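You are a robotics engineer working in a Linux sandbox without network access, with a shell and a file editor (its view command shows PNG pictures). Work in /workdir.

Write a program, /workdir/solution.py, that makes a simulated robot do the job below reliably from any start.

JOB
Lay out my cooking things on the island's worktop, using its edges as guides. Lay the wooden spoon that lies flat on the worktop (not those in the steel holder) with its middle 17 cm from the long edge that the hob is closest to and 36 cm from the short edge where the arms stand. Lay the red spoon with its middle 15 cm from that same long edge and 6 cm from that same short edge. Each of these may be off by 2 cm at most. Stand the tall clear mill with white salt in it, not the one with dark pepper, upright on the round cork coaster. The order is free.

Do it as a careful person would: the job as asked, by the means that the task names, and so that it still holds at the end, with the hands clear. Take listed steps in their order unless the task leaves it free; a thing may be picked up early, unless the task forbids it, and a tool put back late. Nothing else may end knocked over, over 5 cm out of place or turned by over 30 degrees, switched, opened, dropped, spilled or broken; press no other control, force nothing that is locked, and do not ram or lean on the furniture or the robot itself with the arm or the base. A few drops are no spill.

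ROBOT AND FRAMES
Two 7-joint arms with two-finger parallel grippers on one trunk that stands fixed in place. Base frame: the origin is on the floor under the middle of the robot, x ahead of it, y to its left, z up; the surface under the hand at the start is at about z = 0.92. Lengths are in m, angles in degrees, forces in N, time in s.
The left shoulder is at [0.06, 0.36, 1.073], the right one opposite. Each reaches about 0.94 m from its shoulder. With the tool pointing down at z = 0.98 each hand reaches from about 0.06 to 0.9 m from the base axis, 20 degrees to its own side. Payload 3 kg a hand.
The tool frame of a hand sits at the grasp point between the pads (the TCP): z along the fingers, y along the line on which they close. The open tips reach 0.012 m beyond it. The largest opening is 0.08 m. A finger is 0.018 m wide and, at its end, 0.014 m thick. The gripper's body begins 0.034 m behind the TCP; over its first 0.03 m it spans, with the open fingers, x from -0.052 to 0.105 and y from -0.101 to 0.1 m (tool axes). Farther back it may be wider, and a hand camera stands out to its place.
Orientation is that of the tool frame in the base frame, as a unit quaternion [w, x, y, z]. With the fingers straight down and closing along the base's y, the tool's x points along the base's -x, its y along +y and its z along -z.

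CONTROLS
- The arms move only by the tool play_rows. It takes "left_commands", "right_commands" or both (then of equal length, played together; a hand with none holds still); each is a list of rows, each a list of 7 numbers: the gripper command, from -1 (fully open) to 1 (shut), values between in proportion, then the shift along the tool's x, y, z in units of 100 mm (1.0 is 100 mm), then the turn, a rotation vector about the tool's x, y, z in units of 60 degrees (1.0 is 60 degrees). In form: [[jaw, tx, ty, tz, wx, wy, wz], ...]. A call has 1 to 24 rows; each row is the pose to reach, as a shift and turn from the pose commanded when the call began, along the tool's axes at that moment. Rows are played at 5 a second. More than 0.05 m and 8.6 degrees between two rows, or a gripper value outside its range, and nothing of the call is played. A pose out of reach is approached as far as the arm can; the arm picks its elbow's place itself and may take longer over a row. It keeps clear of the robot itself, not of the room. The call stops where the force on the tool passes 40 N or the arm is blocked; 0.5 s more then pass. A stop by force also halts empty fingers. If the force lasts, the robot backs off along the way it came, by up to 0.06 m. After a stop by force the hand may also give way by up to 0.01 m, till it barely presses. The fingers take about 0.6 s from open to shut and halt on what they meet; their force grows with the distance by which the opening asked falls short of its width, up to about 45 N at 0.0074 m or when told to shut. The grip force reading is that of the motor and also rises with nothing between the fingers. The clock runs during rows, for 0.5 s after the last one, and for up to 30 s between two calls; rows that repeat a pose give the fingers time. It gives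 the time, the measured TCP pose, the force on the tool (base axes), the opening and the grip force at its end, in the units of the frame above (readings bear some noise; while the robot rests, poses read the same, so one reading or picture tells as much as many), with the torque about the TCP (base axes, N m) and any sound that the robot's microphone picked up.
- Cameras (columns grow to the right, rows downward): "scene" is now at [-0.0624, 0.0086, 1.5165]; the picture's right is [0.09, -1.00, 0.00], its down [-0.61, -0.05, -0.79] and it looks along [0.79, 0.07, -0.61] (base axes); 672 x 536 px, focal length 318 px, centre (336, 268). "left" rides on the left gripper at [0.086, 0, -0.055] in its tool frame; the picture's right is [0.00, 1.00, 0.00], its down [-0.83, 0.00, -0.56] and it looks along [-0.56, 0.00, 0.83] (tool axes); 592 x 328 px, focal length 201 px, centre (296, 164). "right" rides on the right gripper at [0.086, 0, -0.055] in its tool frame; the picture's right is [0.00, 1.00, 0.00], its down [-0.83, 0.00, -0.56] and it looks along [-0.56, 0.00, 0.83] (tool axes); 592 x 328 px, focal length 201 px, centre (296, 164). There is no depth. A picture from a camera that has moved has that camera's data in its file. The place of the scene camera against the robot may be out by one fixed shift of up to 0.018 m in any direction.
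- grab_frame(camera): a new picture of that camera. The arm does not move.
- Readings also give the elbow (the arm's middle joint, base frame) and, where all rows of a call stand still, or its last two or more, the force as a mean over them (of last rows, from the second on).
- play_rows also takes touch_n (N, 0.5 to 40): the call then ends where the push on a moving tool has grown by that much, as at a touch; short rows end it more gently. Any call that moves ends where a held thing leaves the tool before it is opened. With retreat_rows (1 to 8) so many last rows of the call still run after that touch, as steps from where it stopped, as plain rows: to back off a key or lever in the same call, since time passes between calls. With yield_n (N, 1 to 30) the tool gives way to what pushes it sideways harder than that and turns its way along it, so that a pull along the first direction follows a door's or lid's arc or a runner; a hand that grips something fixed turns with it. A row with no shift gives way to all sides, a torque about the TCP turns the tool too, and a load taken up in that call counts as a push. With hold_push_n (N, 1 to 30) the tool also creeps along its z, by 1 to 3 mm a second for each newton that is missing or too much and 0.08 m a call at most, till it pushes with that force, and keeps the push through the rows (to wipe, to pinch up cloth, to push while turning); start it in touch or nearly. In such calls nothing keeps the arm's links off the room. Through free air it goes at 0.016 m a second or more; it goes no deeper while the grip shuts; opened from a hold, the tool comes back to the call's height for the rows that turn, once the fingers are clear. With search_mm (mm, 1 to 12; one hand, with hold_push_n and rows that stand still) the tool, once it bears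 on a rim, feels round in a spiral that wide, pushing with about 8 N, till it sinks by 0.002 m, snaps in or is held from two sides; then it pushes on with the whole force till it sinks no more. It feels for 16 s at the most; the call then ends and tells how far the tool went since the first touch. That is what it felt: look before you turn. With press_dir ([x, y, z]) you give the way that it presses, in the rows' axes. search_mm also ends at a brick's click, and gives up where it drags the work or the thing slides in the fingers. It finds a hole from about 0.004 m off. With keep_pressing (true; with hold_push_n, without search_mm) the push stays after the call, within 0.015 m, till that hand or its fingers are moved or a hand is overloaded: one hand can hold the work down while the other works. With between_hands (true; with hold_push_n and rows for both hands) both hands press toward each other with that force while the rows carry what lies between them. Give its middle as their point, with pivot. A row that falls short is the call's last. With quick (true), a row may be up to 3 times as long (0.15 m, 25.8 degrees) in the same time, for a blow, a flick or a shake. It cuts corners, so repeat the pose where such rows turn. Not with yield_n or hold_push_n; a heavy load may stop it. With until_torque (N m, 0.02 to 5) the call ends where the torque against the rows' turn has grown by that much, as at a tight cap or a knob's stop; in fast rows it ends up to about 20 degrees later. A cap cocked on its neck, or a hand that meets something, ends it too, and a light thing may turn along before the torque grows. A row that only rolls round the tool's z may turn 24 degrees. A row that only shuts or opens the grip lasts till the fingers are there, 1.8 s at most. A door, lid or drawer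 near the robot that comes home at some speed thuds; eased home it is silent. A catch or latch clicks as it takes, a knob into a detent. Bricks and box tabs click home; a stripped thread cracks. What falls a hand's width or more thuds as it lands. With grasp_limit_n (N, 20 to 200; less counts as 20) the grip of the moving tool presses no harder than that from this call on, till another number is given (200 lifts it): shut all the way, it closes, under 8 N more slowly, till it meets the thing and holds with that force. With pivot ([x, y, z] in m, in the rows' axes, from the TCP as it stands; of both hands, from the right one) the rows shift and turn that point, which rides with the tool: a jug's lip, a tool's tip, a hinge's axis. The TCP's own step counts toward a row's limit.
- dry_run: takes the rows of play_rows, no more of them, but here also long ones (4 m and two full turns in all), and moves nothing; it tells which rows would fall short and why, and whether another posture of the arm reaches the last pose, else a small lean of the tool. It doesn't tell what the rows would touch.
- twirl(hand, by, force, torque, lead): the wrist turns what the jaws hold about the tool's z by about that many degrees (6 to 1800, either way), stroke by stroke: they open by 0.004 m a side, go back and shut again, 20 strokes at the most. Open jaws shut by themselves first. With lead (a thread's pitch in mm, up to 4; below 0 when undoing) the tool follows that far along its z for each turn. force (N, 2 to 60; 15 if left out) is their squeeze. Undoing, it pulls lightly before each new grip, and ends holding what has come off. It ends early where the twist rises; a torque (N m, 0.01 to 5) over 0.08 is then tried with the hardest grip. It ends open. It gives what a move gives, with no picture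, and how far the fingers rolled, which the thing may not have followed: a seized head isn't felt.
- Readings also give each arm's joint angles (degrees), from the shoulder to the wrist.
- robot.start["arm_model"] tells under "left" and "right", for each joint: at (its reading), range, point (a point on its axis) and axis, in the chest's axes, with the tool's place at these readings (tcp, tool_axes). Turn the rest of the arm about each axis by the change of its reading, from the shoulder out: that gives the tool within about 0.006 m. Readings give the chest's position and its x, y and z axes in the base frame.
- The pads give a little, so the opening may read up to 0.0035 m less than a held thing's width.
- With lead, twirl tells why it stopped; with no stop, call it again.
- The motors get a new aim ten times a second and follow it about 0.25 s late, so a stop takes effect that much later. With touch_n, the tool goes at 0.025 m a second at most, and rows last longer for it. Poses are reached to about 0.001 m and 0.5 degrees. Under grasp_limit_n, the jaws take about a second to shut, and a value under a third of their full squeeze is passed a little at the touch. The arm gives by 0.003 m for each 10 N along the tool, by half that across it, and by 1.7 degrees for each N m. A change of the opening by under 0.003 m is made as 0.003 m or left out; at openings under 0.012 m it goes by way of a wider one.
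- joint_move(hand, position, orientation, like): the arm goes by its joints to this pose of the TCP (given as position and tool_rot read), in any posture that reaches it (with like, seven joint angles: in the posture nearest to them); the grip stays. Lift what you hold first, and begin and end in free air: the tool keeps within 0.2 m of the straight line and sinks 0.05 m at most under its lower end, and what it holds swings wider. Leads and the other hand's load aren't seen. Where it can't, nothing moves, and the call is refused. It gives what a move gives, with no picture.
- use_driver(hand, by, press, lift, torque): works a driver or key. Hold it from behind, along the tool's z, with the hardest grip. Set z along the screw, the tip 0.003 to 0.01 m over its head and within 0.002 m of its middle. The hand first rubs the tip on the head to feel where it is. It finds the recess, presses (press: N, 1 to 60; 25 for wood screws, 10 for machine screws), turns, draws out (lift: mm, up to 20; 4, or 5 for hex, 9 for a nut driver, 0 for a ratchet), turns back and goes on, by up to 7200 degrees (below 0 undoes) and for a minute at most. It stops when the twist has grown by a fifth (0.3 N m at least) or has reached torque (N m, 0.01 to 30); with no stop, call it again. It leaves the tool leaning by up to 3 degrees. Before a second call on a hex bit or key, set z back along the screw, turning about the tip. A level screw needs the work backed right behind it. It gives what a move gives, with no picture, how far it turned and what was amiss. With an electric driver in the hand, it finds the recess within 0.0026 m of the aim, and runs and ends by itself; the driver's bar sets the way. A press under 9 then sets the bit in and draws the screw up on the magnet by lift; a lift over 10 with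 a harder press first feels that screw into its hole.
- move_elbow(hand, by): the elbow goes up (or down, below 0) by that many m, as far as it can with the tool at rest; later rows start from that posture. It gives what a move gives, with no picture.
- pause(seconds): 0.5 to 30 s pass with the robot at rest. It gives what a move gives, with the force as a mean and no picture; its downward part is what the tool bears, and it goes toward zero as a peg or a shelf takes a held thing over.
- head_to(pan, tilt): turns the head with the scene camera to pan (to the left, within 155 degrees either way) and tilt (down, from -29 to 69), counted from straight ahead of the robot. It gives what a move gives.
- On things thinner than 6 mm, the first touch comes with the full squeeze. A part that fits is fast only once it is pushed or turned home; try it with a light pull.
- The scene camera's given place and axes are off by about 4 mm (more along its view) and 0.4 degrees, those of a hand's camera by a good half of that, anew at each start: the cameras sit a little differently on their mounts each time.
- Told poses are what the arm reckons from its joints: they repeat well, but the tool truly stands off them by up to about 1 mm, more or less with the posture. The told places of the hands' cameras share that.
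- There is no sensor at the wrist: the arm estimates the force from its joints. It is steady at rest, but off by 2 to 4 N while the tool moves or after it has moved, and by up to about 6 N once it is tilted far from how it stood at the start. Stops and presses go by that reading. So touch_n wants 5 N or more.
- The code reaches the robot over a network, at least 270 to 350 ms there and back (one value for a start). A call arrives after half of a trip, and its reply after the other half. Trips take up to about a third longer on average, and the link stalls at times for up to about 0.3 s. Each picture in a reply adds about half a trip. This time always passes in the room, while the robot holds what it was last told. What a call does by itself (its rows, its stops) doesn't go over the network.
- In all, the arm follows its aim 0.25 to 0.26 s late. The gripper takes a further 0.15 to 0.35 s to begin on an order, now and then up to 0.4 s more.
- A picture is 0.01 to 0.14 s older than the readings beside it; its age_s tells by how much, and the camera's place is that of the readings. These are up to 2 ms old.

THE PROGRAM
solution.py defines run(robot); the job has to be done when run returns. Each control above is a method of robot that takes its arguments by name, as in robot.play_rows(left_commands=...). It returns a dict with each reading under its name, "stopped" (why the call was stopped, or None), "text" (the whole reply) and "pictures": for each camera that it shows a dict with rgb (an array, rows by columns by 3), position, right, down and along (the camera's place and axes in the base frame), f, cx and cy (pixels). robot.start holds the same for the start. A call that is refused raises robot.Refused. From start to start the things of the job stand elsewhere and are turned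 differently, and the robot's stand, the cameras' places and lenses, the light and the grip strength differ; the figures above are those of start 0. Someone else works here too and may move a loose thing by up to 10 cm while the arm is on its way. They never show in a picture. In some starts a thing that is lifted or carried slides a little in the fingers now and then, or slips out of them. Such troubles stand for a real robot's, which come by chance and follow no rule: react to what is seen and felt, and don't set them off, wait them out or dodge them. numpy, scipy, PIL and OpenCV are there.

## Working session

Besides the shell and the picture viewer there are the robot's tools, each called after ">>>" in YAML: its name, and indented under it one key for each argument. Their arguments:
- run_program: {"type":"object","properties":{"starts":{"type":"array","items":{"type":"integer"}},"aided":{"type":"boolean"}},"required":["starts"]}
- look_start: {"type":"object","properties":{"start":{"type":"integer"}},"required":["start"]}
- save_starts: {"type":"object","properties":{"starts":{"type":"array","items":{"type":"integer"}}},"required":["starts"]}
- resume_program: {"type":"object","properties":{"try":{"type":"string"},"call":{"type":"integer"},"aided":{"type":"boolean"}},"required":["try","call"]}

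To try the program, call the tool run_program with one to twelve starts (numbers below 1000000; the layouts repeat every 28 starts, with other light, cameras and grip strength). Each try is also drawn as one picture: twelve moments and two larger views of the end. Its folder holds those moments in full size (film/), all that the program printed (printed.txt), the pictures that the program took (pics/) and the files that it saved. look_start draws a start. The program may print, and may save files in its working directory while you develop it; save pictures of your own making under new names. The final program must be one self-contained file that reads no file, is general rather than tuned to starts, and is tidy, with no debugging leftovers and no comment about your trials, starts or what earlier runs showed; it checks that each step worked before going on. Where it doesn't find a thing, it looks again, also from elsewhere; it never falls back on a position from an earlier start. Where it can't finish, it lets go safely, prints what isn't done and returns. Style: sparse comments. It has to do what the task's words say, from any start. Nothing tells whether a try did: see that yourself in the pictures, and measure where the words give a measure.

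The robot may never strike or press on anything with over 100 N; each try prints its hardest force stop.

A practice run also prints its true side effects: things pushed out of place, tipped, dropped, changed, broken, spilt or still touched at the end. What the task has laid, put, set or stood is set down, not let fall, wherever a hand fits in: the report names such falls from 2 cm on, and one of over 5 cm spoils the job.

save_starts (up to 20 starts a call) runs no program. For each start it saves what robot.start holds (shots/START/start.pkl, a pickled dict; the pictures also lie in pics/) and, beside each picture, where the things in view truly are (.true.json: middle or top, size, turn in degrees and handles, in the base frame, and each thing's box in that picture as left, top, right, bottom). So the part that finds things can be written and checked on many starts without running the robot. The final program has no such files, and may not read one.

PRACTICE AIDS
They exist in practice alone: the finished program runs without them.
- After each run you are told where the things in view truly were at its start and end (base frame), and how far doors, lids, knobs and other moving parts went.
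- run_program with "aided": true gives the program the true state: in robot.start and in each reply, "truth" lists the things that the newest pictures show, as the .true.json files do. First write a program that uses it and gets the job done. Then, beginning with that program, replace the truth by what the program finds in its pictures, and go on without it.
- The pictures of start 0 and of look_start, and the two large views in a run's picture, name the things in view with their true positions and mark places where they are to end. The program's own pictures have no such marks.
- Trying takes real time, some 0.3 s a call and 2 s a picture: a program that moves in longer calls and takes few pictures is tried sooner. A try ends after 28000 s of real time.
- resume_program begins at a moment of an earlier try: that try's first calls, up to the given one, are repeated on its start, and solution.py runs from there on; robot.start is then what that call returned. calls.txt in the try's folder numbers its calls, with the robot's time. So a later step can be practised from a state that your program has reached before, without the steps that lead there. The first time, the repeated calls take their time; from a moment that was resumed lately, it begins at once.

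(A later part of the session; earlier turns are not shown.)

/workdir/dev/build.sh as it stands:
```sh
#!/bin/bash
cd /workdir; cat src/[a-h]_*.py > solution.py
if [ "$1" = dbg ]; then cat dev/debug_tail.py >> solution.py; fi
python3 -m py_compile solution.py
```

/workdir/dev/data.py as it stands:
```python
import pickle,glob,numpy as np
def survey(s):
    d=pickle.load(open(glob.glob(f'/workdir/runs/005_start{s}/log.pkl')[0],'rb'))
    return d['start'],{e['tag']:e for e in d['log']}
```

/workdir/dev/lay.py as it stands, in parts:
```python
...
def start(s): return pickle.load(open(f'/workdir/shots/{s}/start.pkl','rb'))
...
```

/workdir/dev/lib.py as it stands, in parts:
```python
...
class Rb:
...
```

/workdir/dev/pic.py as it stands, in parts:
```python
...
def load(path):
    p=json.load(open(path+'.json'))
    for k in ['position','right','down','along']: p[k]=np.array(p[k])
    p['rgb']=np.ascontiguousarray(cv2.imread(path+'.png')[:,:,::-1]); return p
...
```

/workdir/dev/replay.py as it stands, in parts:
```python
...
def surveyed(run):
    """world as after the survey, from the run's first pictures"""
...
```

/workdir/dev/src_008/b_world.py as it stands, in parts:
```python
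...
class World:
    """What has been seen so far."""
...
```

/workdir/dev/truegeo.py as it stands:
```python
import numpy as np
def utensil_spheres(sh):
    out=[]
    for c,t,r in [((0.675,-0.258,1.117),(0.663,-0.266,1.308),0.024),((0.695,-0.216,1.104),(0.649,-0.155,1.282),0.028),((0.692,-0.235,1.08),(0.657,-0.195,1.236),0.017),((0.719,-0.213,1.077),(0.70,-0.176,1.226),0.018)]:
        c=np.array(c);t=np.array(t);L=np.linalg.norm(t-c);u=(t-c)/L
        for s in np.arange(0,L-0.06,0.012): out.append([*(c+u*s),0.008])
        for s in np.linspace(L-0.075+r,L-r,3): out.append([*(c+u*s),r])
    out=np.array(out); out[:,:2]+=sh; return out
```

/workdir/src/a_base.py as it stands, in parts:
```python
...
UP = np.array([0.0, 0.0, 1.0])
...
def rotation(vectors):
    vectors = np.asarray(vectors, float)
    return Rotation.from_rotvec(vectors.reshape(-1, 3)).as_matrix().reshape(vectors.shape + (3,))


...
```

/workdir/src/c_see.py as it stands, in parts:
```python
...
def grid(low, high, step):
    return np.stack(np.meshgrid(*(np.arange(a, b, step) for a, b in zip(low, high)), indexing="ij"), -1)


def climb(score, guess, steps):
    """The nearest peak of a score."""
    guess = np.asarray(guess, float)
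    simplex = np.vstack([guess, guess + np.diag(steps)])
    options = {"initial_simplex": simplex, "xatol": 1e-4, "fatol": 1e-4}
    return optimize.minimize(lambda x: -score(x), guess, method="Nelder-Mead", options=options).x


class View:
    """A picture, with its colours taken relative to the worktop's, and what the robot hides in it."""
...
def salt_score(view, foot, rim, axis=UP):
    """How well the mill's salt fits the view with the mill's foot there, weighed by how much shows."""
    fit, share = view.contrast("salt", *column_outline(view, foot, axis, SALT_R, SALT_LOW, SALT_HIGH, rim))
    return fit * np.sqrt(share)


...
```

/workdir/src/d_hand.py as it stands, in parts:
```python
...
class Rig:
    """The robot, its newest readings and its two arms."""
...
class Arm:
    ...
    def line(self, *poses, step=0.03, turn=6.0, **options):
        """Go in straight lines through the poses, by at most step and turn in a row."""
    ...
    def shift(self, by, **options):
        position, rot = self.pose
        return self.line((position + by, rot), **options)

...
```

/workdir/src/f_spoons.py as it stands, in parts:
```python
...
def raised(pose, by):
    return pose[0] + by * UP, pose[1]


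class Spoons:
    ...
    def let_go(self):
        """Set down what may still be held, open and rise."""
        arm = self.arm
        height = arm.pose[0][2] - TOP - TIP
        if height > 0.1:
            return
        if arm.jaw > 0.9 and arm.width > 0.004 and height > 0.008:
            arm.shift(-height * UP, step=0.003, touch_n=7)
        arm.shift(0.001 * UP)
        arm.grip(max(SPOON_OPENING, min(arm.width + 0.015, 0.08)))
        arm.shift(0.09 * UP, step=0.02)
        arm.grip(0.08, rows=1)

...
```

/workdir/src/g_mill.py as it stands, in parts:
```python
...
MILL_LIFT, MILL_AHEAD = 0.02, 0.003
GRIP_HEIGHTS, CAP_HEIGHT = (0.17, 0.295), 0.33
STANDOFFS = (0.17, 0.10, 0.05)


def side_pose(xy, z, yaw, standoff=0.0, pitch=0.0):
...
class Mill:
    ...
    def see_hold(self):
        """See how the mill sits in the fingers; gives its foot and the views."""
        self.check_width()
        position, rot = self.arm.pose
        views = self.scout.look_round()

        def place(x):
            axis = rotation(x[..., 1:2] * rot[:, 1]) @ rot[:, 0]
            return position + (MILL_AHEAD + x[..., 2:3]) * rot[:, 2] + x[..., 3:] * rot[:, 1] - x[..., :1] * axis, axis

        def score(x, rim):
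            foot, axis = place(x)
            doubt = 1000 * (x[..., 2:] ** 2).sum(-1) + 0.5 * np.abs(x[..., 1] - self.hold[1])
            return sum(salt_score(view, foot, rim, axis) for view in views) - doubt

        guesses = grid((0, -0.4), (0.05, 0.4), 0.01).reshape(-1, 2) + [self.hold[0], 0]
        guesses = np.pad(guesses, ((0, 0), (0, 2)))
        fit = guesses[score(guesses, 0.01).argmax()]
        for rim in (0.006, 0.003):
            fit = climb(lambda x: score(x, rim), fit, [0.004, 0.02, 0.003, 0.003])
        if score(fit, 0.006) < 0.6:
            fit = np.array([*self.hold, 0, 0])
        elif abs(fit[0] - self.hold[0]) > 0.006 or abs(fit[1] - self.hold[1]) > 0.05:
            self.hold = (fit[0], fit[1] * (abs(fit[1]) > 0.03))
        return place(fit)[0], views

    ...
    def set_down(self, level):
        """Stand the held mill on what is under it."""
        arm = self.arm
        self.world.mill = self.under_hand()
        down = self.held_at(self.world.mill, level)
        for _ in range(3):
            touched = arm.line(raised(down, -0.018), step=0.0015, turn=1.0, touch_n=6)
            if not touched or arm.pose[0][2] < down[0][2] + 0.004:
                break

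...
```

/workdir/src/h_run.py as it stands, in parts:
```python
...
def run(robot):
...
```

View /workdir/m2035.png

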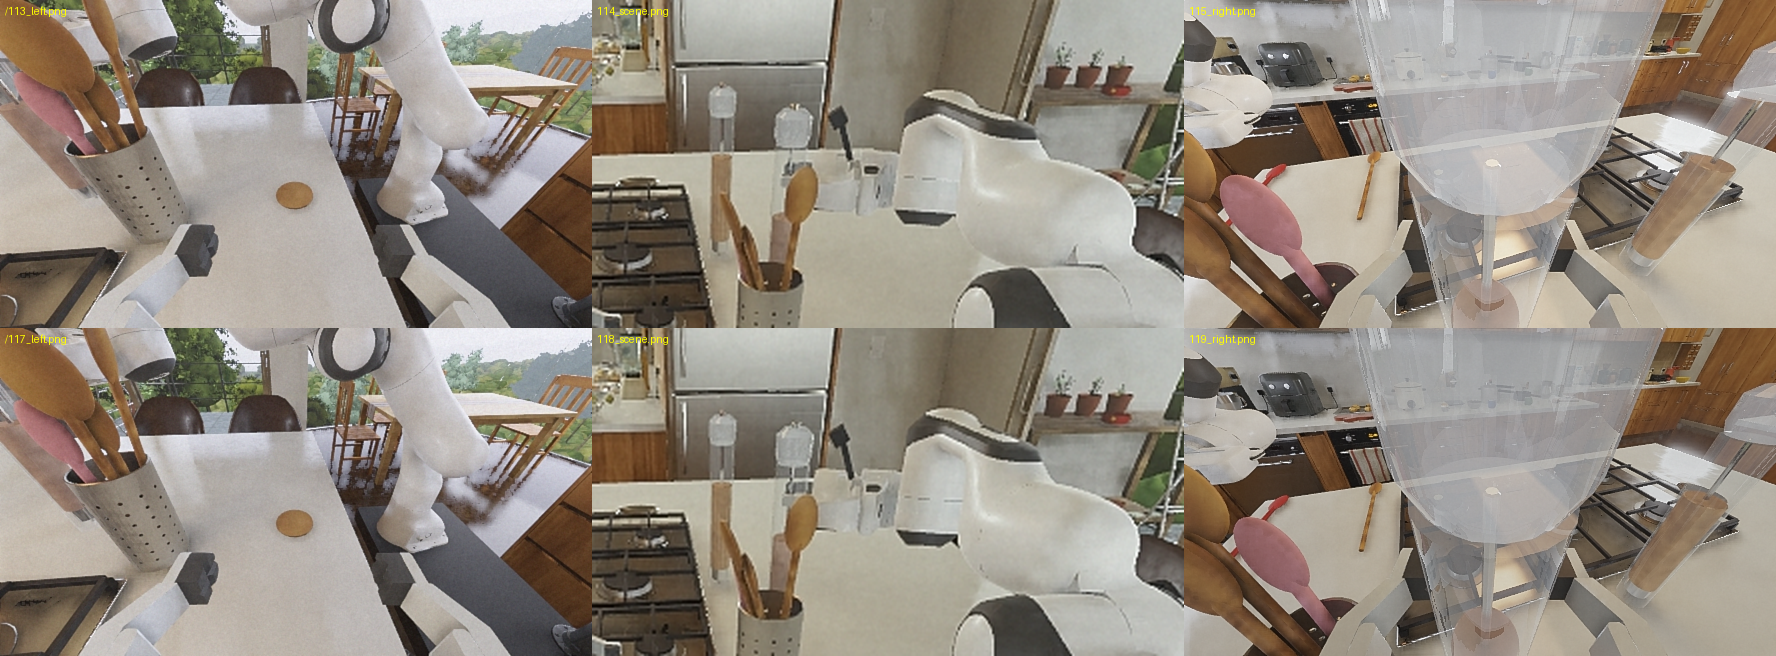

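```bash
cd /workdir && cat dev/lib.py && cat > dev/ev4.py <<'E'
exec(open('/workdir/dev/lib.py').read())
import sys
from multiprocessing import Pool
def one(run):
    files=sorted(glob.glob(f'{run}/v*.pkl'))
    if not files: return []
    st=pickle.load(open(f'{run}/start.pkl','rb')); rig=Rig(Rb(st),World())
    es=[pickle.load(open(f,'rb')) for f in files]; out=[]; prev=None
    for i in range(len(es)-2):
        tri=es[i:i+3]
        if [e['cam'] for e in tri]!=['left','scene','right'] or not 0.04<tri[2]['now']['right_grip_width']<0.062: continue
        tr=[t for e in tri for t in e['truth'] or [] if t['name']=='salt mill']
        if not tr: continue
        rig.now=tri[2]['now']; pos,rot=rig.right.pose
        true=0.165+(pos-np.array(tr[-1]['centre']))@rot[:,0]
        out.append(dict(run=run,file=files[i],now=rig.now,pics=[e['pic'] for e in tri],true=true,tilt=tr[-1]['tilt'],centre=tr[-1]['centre'],pos=pos))
    return out
if __name__=='__main__':
    runs=sorted(glob.glob('/workdir/runs/009*')+glob.glob('/workdir/runs/01[036]*'))
    for r in runs:
        o=one(r)
        print(r[-14:],[(round(e['true'],3),e['tilt']) for e in o])
E
python3 dev/ev4.py; nproc
```

```text
import sys,time,pickle,glob; sys.path.insert(0,'/workdir/dev')
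exec(''.join(open('/workdir/src/'+n+'.py').read() for n in ['a_base','b_world','c_see','d_hand','e_look','f_spoons','g_mill','h_run']))
from data import *; from lay import layout; from mont import mont
np.set_printoptions(precision=3,suppress=True,linewidth=200)
class Rb:
    def __init__(s,st): s.start=st
def mkview(rig,e):
    rig.now=e['now']; return View(e['pic'],e['cam'],rig)
def dbgview(run,n):
    st=pickle.load(open(f'/workdir/runs/{run}/start.pkl','rb')); e=pickle.load(open(f'/workdir/runs/{run}/v{n:03d}.pkl','rb'))
    rig=Rig(Rb(st),World()); return mkview(rig,e),e,rig
def tr(e,name):
    return [t for t in e['truth'] if t['name']==name and (name!='wooden spoon' or t['centre'][2]<1.02)][0]
def bgr(e): return e['pic']['rgb'][:,:,::-1].copy()
def gray(m): return cv2.cvtColor((np.clip(m,0,1)*255).astype(np.uint8),cv2.COLOR_GRAY2BGR)
def dots(im,v,P,c):
    for u in v.project(P.reshape(-1,3))[0]:
        if np.abs(u).max()<2000: cv2.circle(im,tuple(u.round().astype(int).tolist()),1,c,-1)
s/009_start200 [(np.float64(0.215), 1), (np.float64(0.215), 1), (np.float64(0.216), 1), (np.float64(0.216), 1), (np.float64(0.215), 1), (np.float64(0.215), 1), (np.float64(0.215), 1)]
s/009_start201 [(np.float64(0.296), 0), (np.float64(0.296), 0), (np.float64(0.295), 0), (np.float64(0.296), 0), (np.float64(0.296), 0), (np.float64(0.296), 0), (np.float64(0.295), 0)]
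s/009_start202 [(np.float64(0.216), 1), (np.float64(0.216), 1), (np.float64(0.216), 3), (np.float64(0.216), 3), (np.float64(0.215), 4), (np.float64(0.216), 4), (np.float64(0.216), 3), (np.float64(0.216), 4)]
s/009_start203 [(np.float64(0.208), 1), (np.float64(0.207), 0), (np.float64(0.208), 1), (np.float64(0.207), 0), (np.float64(0.207), 0), (np.float64(0.207), 1), (np.float64(0.207), 1), (np.float64(0.206), 1), (np.float64(0.206), 1)]
s/009_start204 [(np.float64(0.295), 0), (np.float64(0.294), 0), (np.float64(0.294), 1), (np.float64(0.295), 1), (np.float64(0.295), 0), (np.float64(0.294), 0), (np.float64(0.295), 0), (np.float64(0.295), 0), (np.float64(0.294), 2), (np.float64(0.295), 2), (np.float64(0.294), 2), (np.float64(0.294), 2), (np.float64(0.294), 2)]
s/009_start205 [(np.float64(0.295), 0), (np.float64(0.3), 1), (np.float64(0.3), 0), (np.float64(0.307), 1), (np.float64(0.307), 1), (np.float64(0.307), 1), (np.float64(0.306), 1), (np.float64(0.307), 1), (np.float64(0.307), 1)]
s/009_start206 [(np.float64(0.215), 0), (np.float64(0.214), 0), (np.float64(0.215), 0), (np.float64(0.215), 0), (np.float64(0.215), 0)]
s/009_start207 [(np.float64(0.169), 1), (np.float64(0.17), 0), (np.float64(0.17), 0), (np.float64(0.17), 0), (np.float64(0.191), 1), (np.float64(0.192), 1), (np.float64(0.191), 1), (np.float64(0.191), 1), (np.float64(0.191), 1), (np.float64(0.191), 1), (np.float64(0.191), 1)]
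s/009_start208 []
s/009_start209 [(np.float64(0.215), 0), (np.float64(0.215), 0), (np.float64(0.215), 0), (np.float64(0.215), 0), (np.float64(0.214), 0)]
s/009_start210 [(np.float64(0.216), 0), (np.float64(0.216), 1), (np.float64(0.216), 0), (np.float64(0.215), 0), (np.float64(0.216), 1), (np.float64(0.216), 0), (np.float64(0.216), 0)]
s/009_start211 [(np.float64(0.216), 1), (np.float64(0.215), 1), (np.float64(0.215), 1), (np.float64(0.215), 1), (np.float64(0.216), 1), (np.float64(0.216), 1)]
s/010_start208 []
s/010_start229 []
s/010_start232 []
s/010_start233 []
s/010_start235 []
s/010_start236 []
s/010_start243 []
s/010_start264 []
/013_start1009 [(np.float64(0.215), 1), (np.float64(0.216), 1), (np.float64(0.215), 1), (np.float64(0.216), 1), (np.float64(0.215), 1), (np.float64(0.216), 1), (np.float64(0.215), 1)]
/013_start1010 [(np.float64(0.215), 1), (np.float64(0.215), 1), (np.float64(0.214), 1), (np.float64(0.214), 0), (np.float64(0.237), 1), (np.float64(0.237), 1), (np.float64(0.236), 1), (np.float64(0.236), 1), (np.float64(0.236), 3), (np.float64(0.236), 3), (np.float64(0.236), 3), (np.float64(0.236), 3), (np.float64(0.236), 3)]
/013_start1011 [(np.float64(0.216), 0), (np.float64(0.216), 0), (np.float64(0.215), 0), (np.float64(0.216), 0), (np.float64(0.215), 0), (np.float64(0.215), 0), (np.float64(0.215), 0)]
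/013_start1013 [(np.float64(0.295), 0), (np.float64(0.294), 0), (np.float64(0.295), 0), (np.float64(0.295), 0), (np.float64(0.295), 0), (np.float64(0.294), 0), (np.float64(0.294), 0), (np.float64(0.294), 0)]
/013_start1015 [(np.float64(0.205), 1), (np.float64(0.204), 1), (np.float64(0.225), 2), (np.float64(0.226), 2), (np.float64(0.225), 2), (np.float64(0.226), 2), (np.float64(0.225), 1), (np.float64(0.226), 2), (np.float64(0.233), 1), (np.float64(0.233), 1), (np.float64(0.234), 1), (np.float64(0.233), 1), (np.float64(0.233), 1), (np.float64(0.233), 1)]
/013_start1016 [(np.float64(0.308), 0), (np.float64(0.307), 0), (np.float64(0.309), 0), (np.float64(0.308), 0), (np.float64(0.308), 0), (np.float64(0.308), 0), (np.float64(0.308), 0), (np.float64(0.308), 0), (np.float64(0.308), 0)]
/013_start1017 [(np.float64(0.288), 0), (np.float64(0.288), 0), (np.float64(0.288), 0), (np.float64(0.288), 0), (np.float64(0.288), 0), (np.float64(0.288), 0), (np.float64(0.288), 0), (np.float64(0.288), 0), (np.float64(0.287), 0), (np.float64(0.288), 0), (np.float64(0.288), 0)]
/013_start1019 [(np.float64(0.23), 1), (np.float64(0.251), 0), (np.float64(0.252), 3), (np.float64(0.251), 3), (np.float64(0.251), 3), (np.float64(0.252), 3), (np.float64(0.251), 3), (np.float64(0.251), 3), (np.float64(0.251), 3), (np.float64(0.252), 0), (np.float64(0.251), 1)]
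/013_start1020 [(np.float64(0.294), 1), (np.float64(0.294), 0), (np.float64(0.294), 1), (np.float64(0.294), 0), (np.float64(0.294), 0), (np.float64(0.295), 0), (np.float64(0.295), 0), (np.float64(0.295), 1), (np.float64(0.295), 1), (np.float64(0.294), 1)]
/013_start1025 [(np.float64(0.293), 1), (np.float64(0.294), 1), (np.float64(0.295), 0), (np.float64(0.295), 1), (np.float64(0.295), 1), (np.float64(0.295), 1), (np.float64(0.295), 0), (np.float64(0.295), 0), (np.float64(0.295), 1)]
/013_start1027 [(np.float64(0.289), 1), (np.float64(0.29), 1), (np.float64(0.289), 1), (np.float64(0.289), 0), (np.float64(0.289), 0), (np.float64(0.289), 0), (np.float64(0.289), 0), (np.float64(0.289), 0), (np.float64(0.289), 1), (np.float64(0.289), 1)]
/013_start1031 [(np.float64(0.19), 0), (np.float64(0.189), 0), (np.float64(0.189), 0), (np.float64(0.189), 0), (np.float64(0.21), 1), (np.float64(0.228), 1), (np.float64(0.245), 0), (np.float64(0.245), 0), (np.float64(0.267), 1), (np.float64(0.281), 1), (np.float64(0.28), 1), (np.float64(0.281), 1), (np.float64(0.281), 1), (np.float64(0.281), 1), (np.float64(0.281), 0), (np.float64(0.281), 0), (np.float64(0.281), 0), (np.float64(0.28), 0)]
/016_start2029 [(np.float64(0.215), 0), (np.float64(0.215), 0), (np.float64(0.215), 0), (np.float64(0.216), 0), (np.float64(0.215), 0)]
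/016_start2035 [(np.float64(0.28), 1), (np.float64(0.281), 0), (np.float64(0.281), 1), (np.float64(0.281), 1), (np.float64(0.28), 1), (np.float64(0.28), 0), (np.float64(0.28), 2), (np.float64(0.281), 2), (np.float64(0.281), 2), (np.float64(0.28), 2), (np.float64(0.281), 2)]
2
```

```bash
cd /workdir && cat > dev/ev5.py <<'E'
exec(open('/workdir/dev/ev4.py').read().split("if __name__")[0])
def fitit(views,pose,hold,fixed=False,kt=0.5,kh=0.0):
    position,rot=pose
    def place(x):
        axis = rotation(x[..., 1:2] * rot[:, 1]) @ rot[:, 0]
        return position + (MILL_AHEAD + x[..., 2:3]) * rot[:, 2] + x[..., 3:] * rot[:, 1] - x[..., :1] * axis, axis
    def score(x, rim):
        foot, axis = place(x)
        doubt = 1000 * (x[..., 2:] ** 2).sum(-1) + kt * np.abs(x[..., 1] - hold[1]) + kh*np.abs(x[...,0]-hold[0])
        return sum(salt_score(view, foot, rim, axis) for view in views) - doubt
    if fixed:
        y=np.zeros(2)
        for rim in (0.006,0.003): y=climb(lambda y:score(np.r_[hold,y],rim),y,[.003,.003])
        fit=np.r_[hold,y]
    else:
        guesses = grid((0, -0.4), (0.05, 0.4), 0.01).reshape(-1, 2) + [hold[0], 0]
        guesses = np.pad(guesses, ((0, 0), (0, 2)))
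        fit = guesses[score(guesses, 0.01).argmax()]
        for rim in (0.006, 0.003):
            fit = climb(lambda x: score(x, rim), fit, [0.004, 0.02, 0.003, 0.003])
    return fit,score(fit,0.003),score(fit,0.006),place(fit)[0]
def work(run):
    st=pickle.load(open(f'{run}/start.pkl','rb')); rig=Rig(Rb(st),World()); res=[]
    for e in one(run):
        rig.now=e['now']; views=[View(p,c,rig) for p,c in zip(e['pics'],('left','scene','right'))]
        pose=rig.right.pose; h=(e['true'],0.0)
        a=fitit(views,pose,h); b=fitit(views,pose,h,True)
        c=fitit(views,pose,(h[0]-0.02,0.),True); d=fitit(views,pose,(h[0]-0.01,0.),True)
        res.append(dict(run=run[-13:],file=e['file'][-8:],pos=e['pos'],true=e['true'],tilt=e['tilt'],pitch=np.degrees(np.arcsin(pose[1][2,2])),fit=a[0],s=a[1],s6=a[2],gain=a[1]-b[1],g20=a[1]-c[1],g10=a[1]-d[1],gain6=a[2]-b[2],g20_6=a[2]-c[2]))
    return res
if __name__=='__main__':
    runs=sorted(glob.glob('/workdir/runs/009*')+glob.glob('/workdir/runs/01[36]*'))
    with Pool(2) as p: R=sum(p.map(work,runs),[])
    pickle.dump(R,open('/workdir/dev/ev5.pkl','wb'))
    print(len(R))
    for r in R:
        if abs(r['fit'][0]-r['true'])>0.006 or abs(r['fit'][1])>0.05:
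            print(r['run'],r['file'],r['pos'].round(2),'h %.3f tilt %d pitch %.1f dh %.3f dt %.3f s %.2f gain %.3f g10 %.3f g20 %.3f'%(r['true'],r['tilt'],r['pitch'],r['fit'][0]-r['true'],r['fit'][1],r['s'],r['gain'],r['g10'],r['g20']))
    for k in ('gain','g10','g20','gain6','g20_6'): print(k,np.percentile([r[k] for r in R],[0,2,5,10,25,50,75,90,95,98,100]))
    print('dh',np.percentile([r['fit'][0]-r['true'] for r in R],[0,2,5,25,50,75,95,98,100]))
    print('dt',np.percentile([r['fit'][1] for r in R],[0,2,5,25,50,75,95,98,100]))
E
time OMP_NUM_THREADS=1 python3 dev/ev5.py
```

```text
230
/009_start201 v071.pkl [ 0.8  -0.37  1.23] h 0.295 tilt 0 pitch 0.0 dh 0.011 dt -0.048 s 1.08 gain 0.246 g10 0.285 g20 0.316
/009_start201 v075.pkl [ 0.73 -0.41  1.24] h 0.296 tilt 0 pitch 0.1 dh 0.009 dt -0.025 s 1.13 gain 0.148 g10 0.148 g20 0.105
/009_start201 v083.pkl [ 0.5  -0.32  1.23] h 0.296 tilt 0 pitch 0.1 dh 0.007 dt -0.023 s 1.60 gain 0.199 g10 0.277 g20 0.314
/009_start202 v062.pkl [ 0.94 -0.34  1.15] h 0.216 tilt 1 pitch 0.1 dh 0.006 dt -0.017 s 1.17 gain 0.219 g10 0.526 g20 0.661
/009_start202 v066.pkl [ 0.87 -0.37  1.16] h 0.216 tilt 1 pitch -0.1 dh 0.006 dt -0.015 s 1.05 gain -0.030 g10 0.276 g20 0.416
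/009_start204 v071.pkl [ 0.89 -0.38  1.24] h 0.294 tilt 1 pitch -0.3 dh 0.013 dt -0.011 s 0.85 gain -0.105 g10 0.070 g20 0.314
/009_start204 v075.pkl [ 0.86 -0.46  1.24] h 0.295 tilt 1 pitch -0.3 dh 0.011 dt -0.013 s 1.02 gain 0.084 g10 0.248 g20 0.453
/009_start204 v095.pkl [ 0.67 -0.42  1.24] h 0.294 tilt 2 pitch 1.8 dh 0.011 dt -0.051 s 1.59 gain -0.116 g10 0.185 g20 0.495
/009_start204 v111.pkl [ 0.5  -0.28  1.24] h 0.294 tilt 2 pitch 2.0 dh 0.011 dt -0.039 s 1.61 gain -0.132 g10 0.259 g20 0.735
/009_start205 v095.pkl [ 0.55 -0.24  1.25] h 0.307 tilt 1 pitch 0.0 dh 0.006 dt -0.011 s 1.47 gain 0.006 g10 0.440 g20 0.620
/009_start206 v062.pkl [ 0.7  -0.36  1.15] h 0.215 tilt 0 pitch 0.0 dh 0.014 dt 0.020 s 1.44 gain 0.370 g10 0.426 g20 0.672
/009_start206 v066.pkl [ 0.61 -0.38  1.15] h 0.214 tilt 0 pitch 0.0 dh 0.012 dt 0.008 s 1.53 gain 0.252 g10 0.403 g20 0.660
/009_start206 v070.pkl [ 0.59 -0.36  1.16] h 0.215 tilt 0 pitch -0.0 dh 0.006 dt 0.055 s 1.46 gain 0.176 g10 0.297 g20 0.577
/009_start206 v074.pkl [ 0.51 -0.32  1.15] h 0.215 tilt 0 pitch 0.0 dh 0.001 dt 0.060 s 1.51 gain 0.282 g10 0.495 g20 0.739
/009_start206 v078.pkl [ 0.43 -0.28  1.15] h 0.215 tilt 0 pitch 0.0 dh 0.000 dt 0.054 s 1.44 gain 0.216 g10 0.459 g20 0.620
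/009_start207 v100.pkl [ 0.8  -0.43  1.13] h 0.192 tilt 1 pitch -0.2 dh 0.017 dt -0.015 s 0.66 gain -0.200 g10 0.269 g20 0.219
/009_start207 v104.pkl [ 0.75 -0.44  1.13] h 0.191 tilt 1 pitch 0.1 dh 0.007 dt 0.000 s 0.83 gain -0.082 g10 0.304 g20 0.421
/009_start209 v062.pkl [ 0.75 -0.32  1.15] h 0.215 tilt 0 pitch 0.0 dh 0.009 dt -0.007 s 1.68 gain 0.022 g10 0.453 g20 0.736
/009_start209 v066.pkl [ 0.66 -0.34  1.16] h 0.215 tilt 0 pitch -0.1 dh 0.009 dt -0.009 s 1.62 gain -0.004 g10 0.373 g20 0.641
/009_start209 v070.pkl [ 0.58 -0.3   1.16] h 0.215 tilt 0 pitch 0.0 dh 0.011 dt -0.004 s 1.58 gain -0.028 g10 0.455 g20 0.666
/009_start210 v062.pkl [ 0.85 -0.37  1.15] h 0.216 tilt 0 pitch -0.1 dh 0.006 dt -0.046 s 1.22 gain 0.110 g10 0.413 g20 0.688
/009_start211 v084.pkl [ 0.78 -0.38  1.15] h 0.215 tilt 1 pitch 0.0 dh 0.008 dt -0.000 s 1.24 gain 0.284 g10 0.610 g20 0.655
013_start1010 v067.pkl [ 0.82 -0.43  1.15] h 0.215 tilt 1 pitch -0.1 dh 0.007 dt -0.026 s 1.04 gain 0.087 g10 0.552 g20 0.634
013_start1010 v071.pkl [ 0.77 -0.44  1.15] h 0.215 tilt 1 pitch 0.2 dh 0.006 dt -0.034 s 1.17 gain 0.186 g10 0.576 g20 0.719
013_start1010 v099.pkl [ 0.45 -0.23  1.18] h 0.236 tilt 3 pitch 3.3 dh 0.005 dt -0.054 s 1.54 gain -0.011 g10 0.269 g20 0.582
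013_start1010 v111.pkl [ 0.4  -0.17  1.18] h 0.236 tilt 3 pitch 3.4 dh 0.004 dt -0.051 s 1.61 gain 0.064 g10 0.346 g20 0.718
013_start1011 v087.pkl [ 0.54 -0.35  1.16] h 0.215 tilt 0 pitch 0.1 dh 0.007 dt -0.014 s 1.67 gain 0.007 g10 0.633 g20 0.852
013_start1013 v082.pkl [ 0.72 -0.46  1.23] h 0.295 tilt 0 pitch 0.1 dh 0.002 dt -0.055 s 1.28 gain 0.214 g10 0.285 g20 0.365
013_start1013 v094.pkl [ 0.5  -0.32  1.24] h 0.294 tilt 0 pitch 0.2 dh 0.000 dt -0.058 s 1.42 gain 0.027 g10 0.272 g20 0.397
013_start1015 v069.pkl [ 0.99 -0.31  1.14] h 0.205 tilt 1 pitch 0.0 dh 0.012 dt 0.027 s 0.60 gain 0.195 g10 0.240 g20 0.358
013_start1015 v073.pkl [ 0.98 -0.32  1.14] h 0.204 tilt 1 pitch -0.3 dh 0.009 dt -0.014 s 0.74 gain 0.225 g10 0.372 g20 0.411
013_start1015 v077.pkl [ 0.96 -0.32  1.15] h 0.225 tilt 2 pitch -0.0 dh 0.019 dt 0.012 s 0.68 gain 0.152 g10 0.217 g20 0.323
013_start1015 v081.pkl [ 0.96 -0.32  1.17] h 0.226 tilt 2 pitch 0.1 dh 0.006 dt 0.004 s 0.71 gain 0.163 g10 0.254 g20 0.361
013_start1015 v085.pkl [ 0.96 -0.32  1.17] h 0.225 tilt 2 pitch -0.1 dh 0.009 dt 0.005 s 0.71 gain 0.229 g10 0.347 g20 0.371
013_start1015 v089.pkl [ 0.86 -0.32  1.17] h 0.226 tilt 2 pitch -0.0 dh 0.007 dt 0.005 s 1.19 gain 0.119 g10 0.521 g20 0.550
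013_start1015 v093.pkl [ 0.77 -0.31  1.17] h 0.225 tilt 1 pitch -0.0 dh 0.008 dt 0.018 s 1.42 gain 0.109 g10 0.552 g20 0.627
013_start1015 v117.pkl [ 0.47 -0.21  1.18] h 0.233 tilt 1 pitch 0.0 dh 0.017 dt -0.000 s 1.32 gain -0.247 g10 0.282 g20 0.424
013_start1016 v075.pkl [ 0.89 -0.37  1.26] h 0.309 tilt 0 pitch 0.0 dh 0.018 dt -0.017 s 0.88 gain 0.107 g10 0.165 g20 0.259
013_start1016 v079.pkl [ 0.81 -0.38  1.26] h 0.308 tilt 0 pitch 0.2 dh 0.019 dt -0.007 s 0.90 gain 0.240 g10 0.199 g20 0.321
013_start1016 v083.pkl [ 0.74 -0.39  1.26] h 0.308 tilt 0 pitch -0.0 dh 0.019 dt -0.017 s 1.40 gain -0.011 g10 0.310 g20 0.486
013_start1016 v091.pkl [ 0.55 -0.35  1.26] h 0.308 tilt 0 pitch 0.0 dh 0.019 dt -0.031 s 1.25 gain -0.172 g10 0.127 g20 0.346
013_start1016 v099.pkl [ 0.5  -0.28  1.25] h 0.308 tilt 0 pitch -0.0 dh 0.013 dt -0.030 s 1.26 gain -0.280 g10 0.106 g20 0.377
013_start1017 v072.pkl [ 0.92 -0.34  1.23] h 0.288 tilt 0 pitch -0.1 dh 0.028 dt 0.037 s 1.20 gain 0.582 g10 0.892 g20 0.834
013_start1017 v076.pkl [ 0.92 -0.34  1.24] h 0.288 tilt 0 pitch 0.0 dh 0.029 dt 0.038 s 1.11 gain 0.509 g10 0.721 g20 0.898
013_start1017 v080.pkl [ 0.87 -0.38  1.24] h 0.288 tilt 0 pitch 0.0 dh 0.023 dt 0.023 s 1.27 gain 0.702 g10 0.751 g20 1.094
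013_start1017 v084.pkl [ 0.8  -0.36  1.24] h 0.288 tilt 0 pitch 0.1 dh 0.024 dt 0.014 s 1.30 gain 0.690 g10 0.752 g20 0.769
013_start1017 v088.pkl [ 0.72 -0.34  1.24] h 0.288 tilt 0 pitch -0.1 dh 0.024 dt 0.028 s 1.53 gain 0.549 g10 0.686 g20 0.688
013_start1017 v092.pkl [ 0.72 -0.34  1.23] h 0.288 tilt 0 pitch -0.1 dh 0.023 dt 0.010 s 1.58 gain 0.574 g10 0.681 g20 0.745
013_start1017 v096.pkl [ 0.7  -0.35  1.23] h 0.288 tilt 0 pitch 0.0 dh 0.022 dt 0.018 s 1.70 gain 0.584 g10 0.730 g20 0.820
013_start1017 v100.pkl [ 0.66 -0.36  1.23] h 0.287 tilt 0 pitch 0.1 dh 0.023 dt 0.018 s 1.68 gain 0.592 g10 0.782 g20 0.862
013_start1017 v104.pkl [ 0.61 -0.31  1.23] h 0.288 tilt 0 pitch 0.0 dh 0.025 dt 0.013 s 1.48 gain 0.496 g10 0.545 g20 0.676
013_start1017 v108.pkl [ 0.55 -0.24  1.23] h 0.288 tilt 0 pitch 0.1 dh 0.024 dt 0.007 s 1.59 gain 0.569 g10 1.032 g20 0.782
013_start1019 v093.pkl [ 0.95 -0.26  1.18] h 0.252 tilt 3 pitch -3.1 dh -0.004 dt 0.058 s 1.33 gain 0.132 g10 0.295 g20 0.539
013_start1020 v090.pkl [ 0.93 -0.28  1.23] h 0.294 tilt 0 pitch -0.1 dh 0.014 dt -0.027 s 1.18 gain -0.372 g10 -0.094 g20 0.268
013_start1020 v098.pkl [ 0.87 -0.39  1.24] h 0.294 tilt 0 pitch 0.0 dh 0.019 dt -0.022 s 1.21 gain 0.298 g10 0.471 g20 0.619
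013_start1020 v102.pkl [ 0.78 -0.43  1.23] h 0.294 tilt 0 pitch 0.0 dh 0.013 dt -0.027 s 1.65 gain -0.200 g10 0.368 g20 0.706
013_start1020 v106.pkl [ 0.68 -0.41  1.23] h 0.295 tilt 0 pitch 0.1 dh 0.012 dt -0.014 s 1.86 gain 0.095 g10 0.447 g20 0.818
013_start1020 v110.pkl [ 0.57 -0.39  1.23] h 0.295 tilt 0 pitch 0.0 dh 0.014 dt -0.027 s 1.60 gain 0.014 g10 0.360 g20 0.593
013_start1020 v118.pkl [ 0.46 -0.37  1.24] h 0.295 tilt 1 pitch 0.0 dh 0.019 dt -0.006 s 1.56 gain 0.136 g10 0.409 g20 0.652
013_start1020 v122.pkl [ 0.48 -0.28  1.24] h 0.294 tilt 1 pitch -0.1 dh 0.019 dt -0.026 s 1.46 gain 0.151 g10 0.448 g20 0.673
013_start1025 v066.pkl [ 0.9  -0.35  1.23] h 0.293 tilt 1 pitch 0.0 dh 0.010 dt -0.012 s 1.02 gain 0.299 g10 0.436 g20 0.409
013_start1025 v070.pkl [ 0.9  -0.35  1.24] h 0.294 tilt 1 pitch 0.2 dh 0.007 dt -0.015 s 1.03 gain 0.293 g10 0.457 g20 0.521
013_start1025 v078.pkl [ 0.72 -0.41  1.24] h 0.295 tilt 1 pitch 0.0 dh 0.006 dt -0.000 s 1.67 gain 0.232 g10 0.589 g20 0.652
013_start1025 v082.pkl [ 0.65 -0.33  1.24] h 0.295 tilt 1 pitch 0.1 dh 0.006 dt -0.011 s 1.82 gain 0.207 g10 0.566 g20 0.688
013_start1027 v084.pkl [ 0.89 -0.17  1.23] h 0.289 tilt 1 pitch 0.0 dh 0.006 dt -0.003 s 1.23 gain -0.072 g10 0.421 g20 0.549
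013_start1027 v088.pkl [ 0.86 -0.25  1.23] h 0.290 tilt 1 pitch -0.1 dh 0.025 dt 0.093 s 0.93 gain -0.119 g10 0.348 g20 0.422
013_start1027 v092.pkl [ 0.86 -0.25  1.24] h 0.289 tilt 1 pitch -0.1 dh 0.014 dt -0.005 s 0.91 gain -0.138 g10 0.260 g20 0.435
013_start1027 v096.pkl [ 0.81 -0.32  1.24] h 0.289 tilt 0 pitch 0.0 dh 0.018 dt -0.035 s 0.95 gain 0.167 g10 0.435 g20 0.423
013_start1027 v112.pkl [ 0.63 -0.33  1.23] h 0.289 tilt 0 pitch 0.1 dh 0.012 dt -0.037 s 1.61 gain 0.033 g10 0.282 g20 0.604
013_start1027 v116.pkl [ 0.51 -0.3   1.23] h 0.289 tilt 1 pitch -0.0 dh 0.020 dt -0.035 s 1.53 gain -0.098 g10 0.171 g20 0.517
016_start2029 v067.pkl [ 0.75 -0.32  1.15] h 0.215 tilt 0 pitch -0.2 dh 0.006 dt 0.082 s 1.10 gain -0.143 g10 0.199 g20 0.504
016_start2029 v071.pkl [ 0.66 -0.34  1.15] h 0.215 tilt 0 pitch -0.0 dh 0.006 dt 0.068 s 1.24 gain 0.096 g10 0.443 g20 0.671
016_start2029 v075.pkl [ 0.55 -0.33  1.16] h 0.215 tilt 0 pitch 0.2 dh 0.010 dt 0.058 s 1.44 gain 0.257 g10 0.724 g20 0.586
016_start2029 v079.pkl [ 0.45 -0.32  1.15] h 0.216 tilt 0 pitch -0.2 dh 0.010 dt 0.044 s 1.45 gain 0.307 g10 0.781 g20 0.636
016_start2029 v083.pkl [ 0.39 -0.26  1.16] h 0.215 tilt 0 pitch -0.1 dh 0.014 dt 0.013 s 1.51 gain 0.311 g10 0.785 g20 0.568
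016_start2035 v092.pkl [ 0.9  -0.18  1.22] h 0.280 tilt 1 pitch -0.0 dh 0.025 dt 0.058 s 0.83 gain -0.107 g10 0.355 g20 0.623
016_start2035 v100.pkl [ 0.83 -0.31  1.22] h 0.281 tilt 1 pitch 0.0 dh 0.022 dt 0.011 s 1.23 gain 0.733 g10 0.714 g20 0.773
016_start2035 v104.pkl [ 0.83 -0.31  1.23] h 0.281 tilt 1 pitch 0.0 dh 0.024 dt 0.014 s 1.27 gain 0.790 g10 0.850 g20 0.781
016_start2035 v108.pkl [ 0.76 -0.33  1.23] h 0.280 tilt 1 pitch -0.2 dh 0.023 dt 0.029 s 1.14 gain 0.415 g10 0.538 g20 0.601
016_start2035 v112.pkl [ 0.69 -0.34  1.23] h 0.280 tilt 0 pitch 0.0 dh 0.022 dt 0.010 s 1.57 gain 0.286 g10 0.510 g20 0.667
016_start2035 v116.pkl [ 0.69 -0.34  1.22] h 0.280 tilt 2 pitch 1.8 dh 0.023 dt 0.004 s 1.61 gain 0.263 g10 0.540 g20 0.759
016_start2035 v120.pkl [ 0.68 -0.37  1.22] h 0.281 tilt 2 pitch 2.0 dh 0.020 dt 0.014 s 1.61 gain 0.070 g10 0.578 g20 0.739
016_start2035 v124.pkl [ 0.6  -0.34  1.22] h 0.281 tilt 2 pitch 2.0 dh 0.019 dt -0.012 s 1.67 gain 0.180 g10 0.608 g20 0.727
016_start2035 v128.pkl [ 0.5  -0.31  1.22] h 0.280 tilt 2 pitch 1.8 dh 0.018 dt -0.007 s 1.71 gain 0.127 g10 0.641 g20 0.793
016_start2035 v132.pkl [ 0.44 -0.25  1.22] h 0.281 tilt 2 pitch 2.2 dh 0.018 dt -0.022 s 1.51 gain 0.054 g10 0.515 g20 0.706
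gain [-0.372 -0.184 -0.106 -0.007  0.025  0.065  0.166  0.282  0.46   0.587  0.79 ]
g10 [-0.094  0.096  0.137  0.224  0.346  0.457  0.594  0.722  0.792  0.921  1.032]
g20 [0.105 0.264 0.33  0.396 0.557 0.673 0.784 0.907 1.007 1.097 1.231]
gain6 [-0.258 -0.178 -0.103 -0.058 -0.012  0.032  0.106  0.25   0.433  0.641  0.778]
g20_6 [0.094 0.224 0.34  0.398 0.591 0.739 0.866 1.012 1.079 1.195 1.459]
dh [-0.005 -0.003 -0.002  0.001  0.003  0.009  0.023  0.024  0.029]
dt [-0.058 -0.05  -0.042 -0.023 -0.004  0.007  0.038  0.058  0.093]
real	3m19.654s
user	6m1.260s
sys	0m1.738s
```

```bash
cd /workdir && cp -r src dev/src_014 && python3 - <<'E'
import re
p='/workdir/src/g_mill.py'; s=open(p).read()
old=s[s.index("        if score(fit, 0.006) < 0.6:"):s.index("        return place(fit)[0], views")]
new='''        unchanged = np.array([*self.hold, 0, 0])
        gain = score(fit, 0.006) - max(0.5, score(unchanged, 0.006))
        if gain < 0:
            fit = unchanged
        elif gain > 0.1 and (np.abs(fit - unchanged)[:2] > [0.006, LEAST_TILT]).any():
            self.hold = (fit[0], fit[1] * (abs(fit[1]) > LEAST_TILT))
'''
s=s.replace(old,new)
s=s.replace("STANDOFFS = (0.17, 0.10, 0.05)\n","STANDOFFS = (0.17, 0.10, 0.05)\nLEAST_TILT = 0.08  # radians; the cameras cannot tell less\n")
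s=s.replace("raised(down, -0.018)","raised(down, -0.03)")
open(p,'w').write(s)
p='/workdir/src/f_spoons.py'; s=open(p).read()
s=s.replace("        arm.shift(0.001 * UP)\n","        arm.shift(0.003 * UP)  # the tips must not rub on the worktop as they open\n")
open(p,'w').write(s)
E
diff -r dev/src_014 src
cat > dev/ev6.py <<'E'
exec(open('/workdir/dev/replay.py').read())
exec(open('/workdir/dev/ev4.py').read().split("\n",1)[1].split("if __name__")[0])
ns=dict(globals()); exec(open('/workdir/dev/src_014/g_mill.py').read(),ns); OldMill=ns['Mill']
def work(run):
    samples=one(run)
    if not samples: return ''
    rig,sc,T,es=surveyed(run.split('/')[-1]); line={}
    for name,cls in (('old',OldMill),('new',Mill)):
        m=cls(rig,sc); m.hold=(samples[0]['true'],0.0); line[name]=[]
        for e in samples:
            rig.now=e['now']; pics=dict(zip(('left','scene','right'),e['pics']))
            rig.picture=lambda c:View(pics[c],c,rig)
            h=m.hold; foot,_=m.see_hold()
            line[name].append('%+d%s%s'%(round(1000*(m.hold[0]-e['true'])),'*' if h!=m.hold else '','t%d'%round(np.degrees(m.hold[1])) if m.hold[1] else ''))
        line[name].append('| foot %d'%round(1000*np.linalg.norm(foot[:2]-samples[-1]['centre'][:2])))
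    d=np.diff([e['true'] for e in samples])
    return '%s slides %s\n   old %s\n   new %s'%(run[-13:],[(i+1,round(x*1000)) for i,x in enumerate(d) if x>0.004],' '.join(line['old']),' '.join(line['new']))
if __name__=='__main__':
    runs=sorted(glob.glob('/workdir/runs/009*')+glob.glob('/workdir/runs/01[36]*'))
    with Pool(2) as p:
        for r in p.imap(work,runs): print(r,flush=True)
E
time OMP_NUM_THREADS=1 python3 dev/ev6.py
```

```text
diff -r dev/src_014/f_spoons.py src/f_spoons.py
176c176
<         arm.shift(0.001 * UP)
---
>         arm.shift(0.003 * UP)  # the tips must not rub on the worktop as they open
diff -r dev/src_014/g_mill.py src/g_mill.py
7a8
> LEAST_TILT = 0.08  # radians; the cameras cannot tell less
171,174c172,177
<         if score(fit, 0.006) < 0.6:
<             fit = np.array([*self.hold, 0, 0])
<         elif abs(fit[0] - self.hold[0]) > 0.006 or abs(fit[1] - self.hold[1]) > 0.05:
<             self.hold = (fit[0], fit[1] * (abs(fit[1]) > 0.03))
---
>         unchanged = np.array([*self.hold, 0, 0])
>         gain = score(fit, 0.006) - max(0.5, score(unchanged, 0.006))
>         if gain < 0:
>             fit = unchanged
>         elif gain > 0.1 and (np.abs(fit - unchanged)[:2] > [0.006, LEAST_TILT]).any():
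>             self.hold = (fit[0], fit[1] * (abs(fit[1]) > LEAST_TILT))
233c236
<             touched = arm.line(raised(down, -0.018), step=0.0015, turn=1.0, touch_n=6)
---
>             touched = arm.line(raised(down, -0.03), step=0.0015, turn=1.0, touch_n=6)
/009_start200 slides []
   old +0 +0 -1 +0 +0 +0 +0 | foot 2
   new +0 +0 -1 +0 +0 +0 +0 | foot 2
/009_start201 slides []
   old +0 +0 +1 +1 +0 +0 +1 | foot 3
   new +0 +0 +1 +1 +0 +0 +1 | foot 3
/009_start202 slides []
   old +0 -2*t3 +4*t3 +4t3 +5t3 +4t3 +4t3 +4t3 | foot 11
   new +0 +0 +0 -1 +0 +0 +0 +0 | foot 12
/009_start203 slides []
   old +0 +1 +0 +1 +1 +1 +2 +2 +2 | foot 3
   new +0 +1 +0 +1 +1 +1 +2 +2 +2 | foot 3
/009_start204 slides []
   old +10* +10 +1* +0 +0 +1 +0 +0 +1 +5*t-3 +5t-3 -1* -1 | foot 4
   new +0 +0 +0 +0 +0 +1 +0 +0 +1 +0 +0 +1 +1 | foot 4
/009_start205 slides [(1, 5), (3, 7)]
   old +0 -5 +2* +3* +3 +3 +4 +3 +3 | foot 6
   new +0 -5 +2* -5 +3* +3 +4 +3 +3 | foot 1
/009_start206 slides []
   old +0 +0 +0 -1 +0 | foot 8
   new +0 +0 +0 -1 +0 | foot 8
/009_start207 slides [(4, 21)]
   old +0 -1 +0 -1 +0* -1 +0 +0 +0 +0 +0 | foot 3
   new +0 -1 +0 -1 +0* -1 +0 +0 +0 +0 +0 | foot 3

/009_start209 slides []
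   old +0 -1 -1 -1 +0 | foot 6
   new +0 -1 -1 -1 +0 | foot 6
/009_start210 slides []
   old +0 +0 +0 +1 +0 +0 +0 | foot 5
   new +0 +0 +0 +1 +0 +0 +0 | foot 5
/009_start211 slides []
   old +0 +1 +0 +0 +0 +0 | foot 2
   new +0 +1 +0 +0 +0 +0 | foot 2
013_start1009 slides []
   old +0 -1 +0 -1 +0 -1 +0 | foot 3
   new +0 -1 +0 -1 +0 -1 +0 | foot 3
013_start1010 slides [(4, 22)]
   old +0 +0 +1 +1 +2*t-2 +1t-2 +2t-2 +2t-2 +2t-2 +2t-2 +2t-2 +3t-2 +2t-2 | foot 6
   new +0 +0 +1 +1 +2* +1 +2 +2 +2 +2 +2 +3 +2 | foot 7
013_start1011 slides []
   old +0 +0 +2 +0 +1 +1 +1 | foot 5
   new +0 +0 +2 +0 +1 +1 +1 | foot 5
013_start1013 slides []
   old +0 +1 +1 +0 +0 +1 +1 +1 | foot 5
   new +0 +1 +1 +0 +0 +1 +1 +1 | foot 5
013_start1015 slides [(2, 21), (8, 7)]
   old +0 +1 +2* +1 +2 +1 +2 +1 +4* +3 +3 +4 +3 +3 | foot 1
   new +0 +1 +2* +1 +2 +1 +2 +1 +4* +3 +3 +4 +3 +3 | foot 1
013_start1016 slides []
   old +6* +7 +6 +6 +6 +7 +7 +7 +7 | foot 0
   new +6* +7 +6 +6 +6 +7 +7 +7 +7 | foot 0
013_start1017 slides []
   old +0 +11* +11 +11 +12 +5* +5 +5 +6 +5 +5 | foot 3
   new +0 +11* +11 +11 +12 +11 +5* +4 +5 +5 +5 | foot 3
013_start1019 slides [(1, 21)]
   old +0 -4*t2 -5t2 -4t2 -5t2 -5t2 -4t2 -4t2 +3* +2 +3 | foot 3
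   new +0 -4* -5 -4 -5 -5 -4 -4 -4 -5 -4 | foot 3
013_start1020 slides []
   old +0 +0 +0 +0 +0 -1 -1 +5* +6 +7 | foot 2
   new +0 +0 +0 +0 +0 -1 -1 +5* +6 +7 | foot 2
013_start1025 slides []
   old +0 -1 -1 -2 -1 -1 -2 -2 -2 | foot 2
   new +0 -1 -1 -2 -1 -1 -2 -2 -2 | foot 2
013_start1027 slides []
   old +0 +8* +16*t-2 +8*t-2 +0*t-2 +0t-2 +0t-2 +0t-2 +0t-2 +0t-2 | foot 7
   new +0 +0 +0 +0 +0 +1 +0 +0 +0 +1 | foot 7
013_start1031 slides [(4, 21), (5, 18), (6, 17), (8, 22), (9, 14)]
   old +0 +1 +1 +1 +0* +0* +2* +1 +0* +0* +1 +0 +2*t-3 +2t-3 +2t-3 +3t-3 +2t-3 +3t-3 | foot 6
   new +0 +1 +1 +1 +0* +0* +2* +1 +0* +0* +1 +0 +0 +0 +0 +1 +0 +1 | foot 5
016_start2029 slides []
   old +0 +0 +0 -1 +0 | foot 5
   new +0 +0 +0 -1 +0 | foot 5
016_start2035 slides []
   old +0 -1 +7* +7 +8 +1*t-2 +1t-2 +1t-2 +1t-2 +1t-2 +1t-2 | foot 5
   new +0 -1 +7* +7 +8 +1* +1 +1 +1 +1 +1 | foot 5
real	4m31.426s
user	8m10.774s
sys	0m5.008s
```

```bash
cd /workdir && dev/build.sh && cp solution.py dev/final_018.py && tail -3 solution.py && awk 'length>120' solution.py | wc -l && grep -c "truth\|open(" solution.py; cat > dev/carry.py <<'E'
import json,glob,sys,numpy as np
C=np.array([[0,1,0],[-.828,0,-.561],[-.561,0,.828]])
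for run in sorted(glob.glob('/workdir/runs/'+sys.argv[1])):
    fs=sorted(glob.glob(run+'/pics/*.json')); cams=[f[:-5].split('_')[-1] for f in fs]; out=[]
    for i in range(3,len(fs)-2):
        if cams[i:i+3]==['left','scene','right']:
            j=json.load(open(fs[i+2])); R=np.array([j[k] for k in('right','down','along')]).T@C
            p=np.array(j['position'])-R@[.086,0,-.055]; out.append(round(1000*(p[2]-0.94)))
    print(run[-9:],out)
E
```

```text
        print("Stopped:", trouble)
    undone = [f"the {name} spoon" for name in wrong] + ["the salt mill"] * (not mill_done)
    print("Not done: " + ", ".join(undone) if undone else "Done.")
0
0
```

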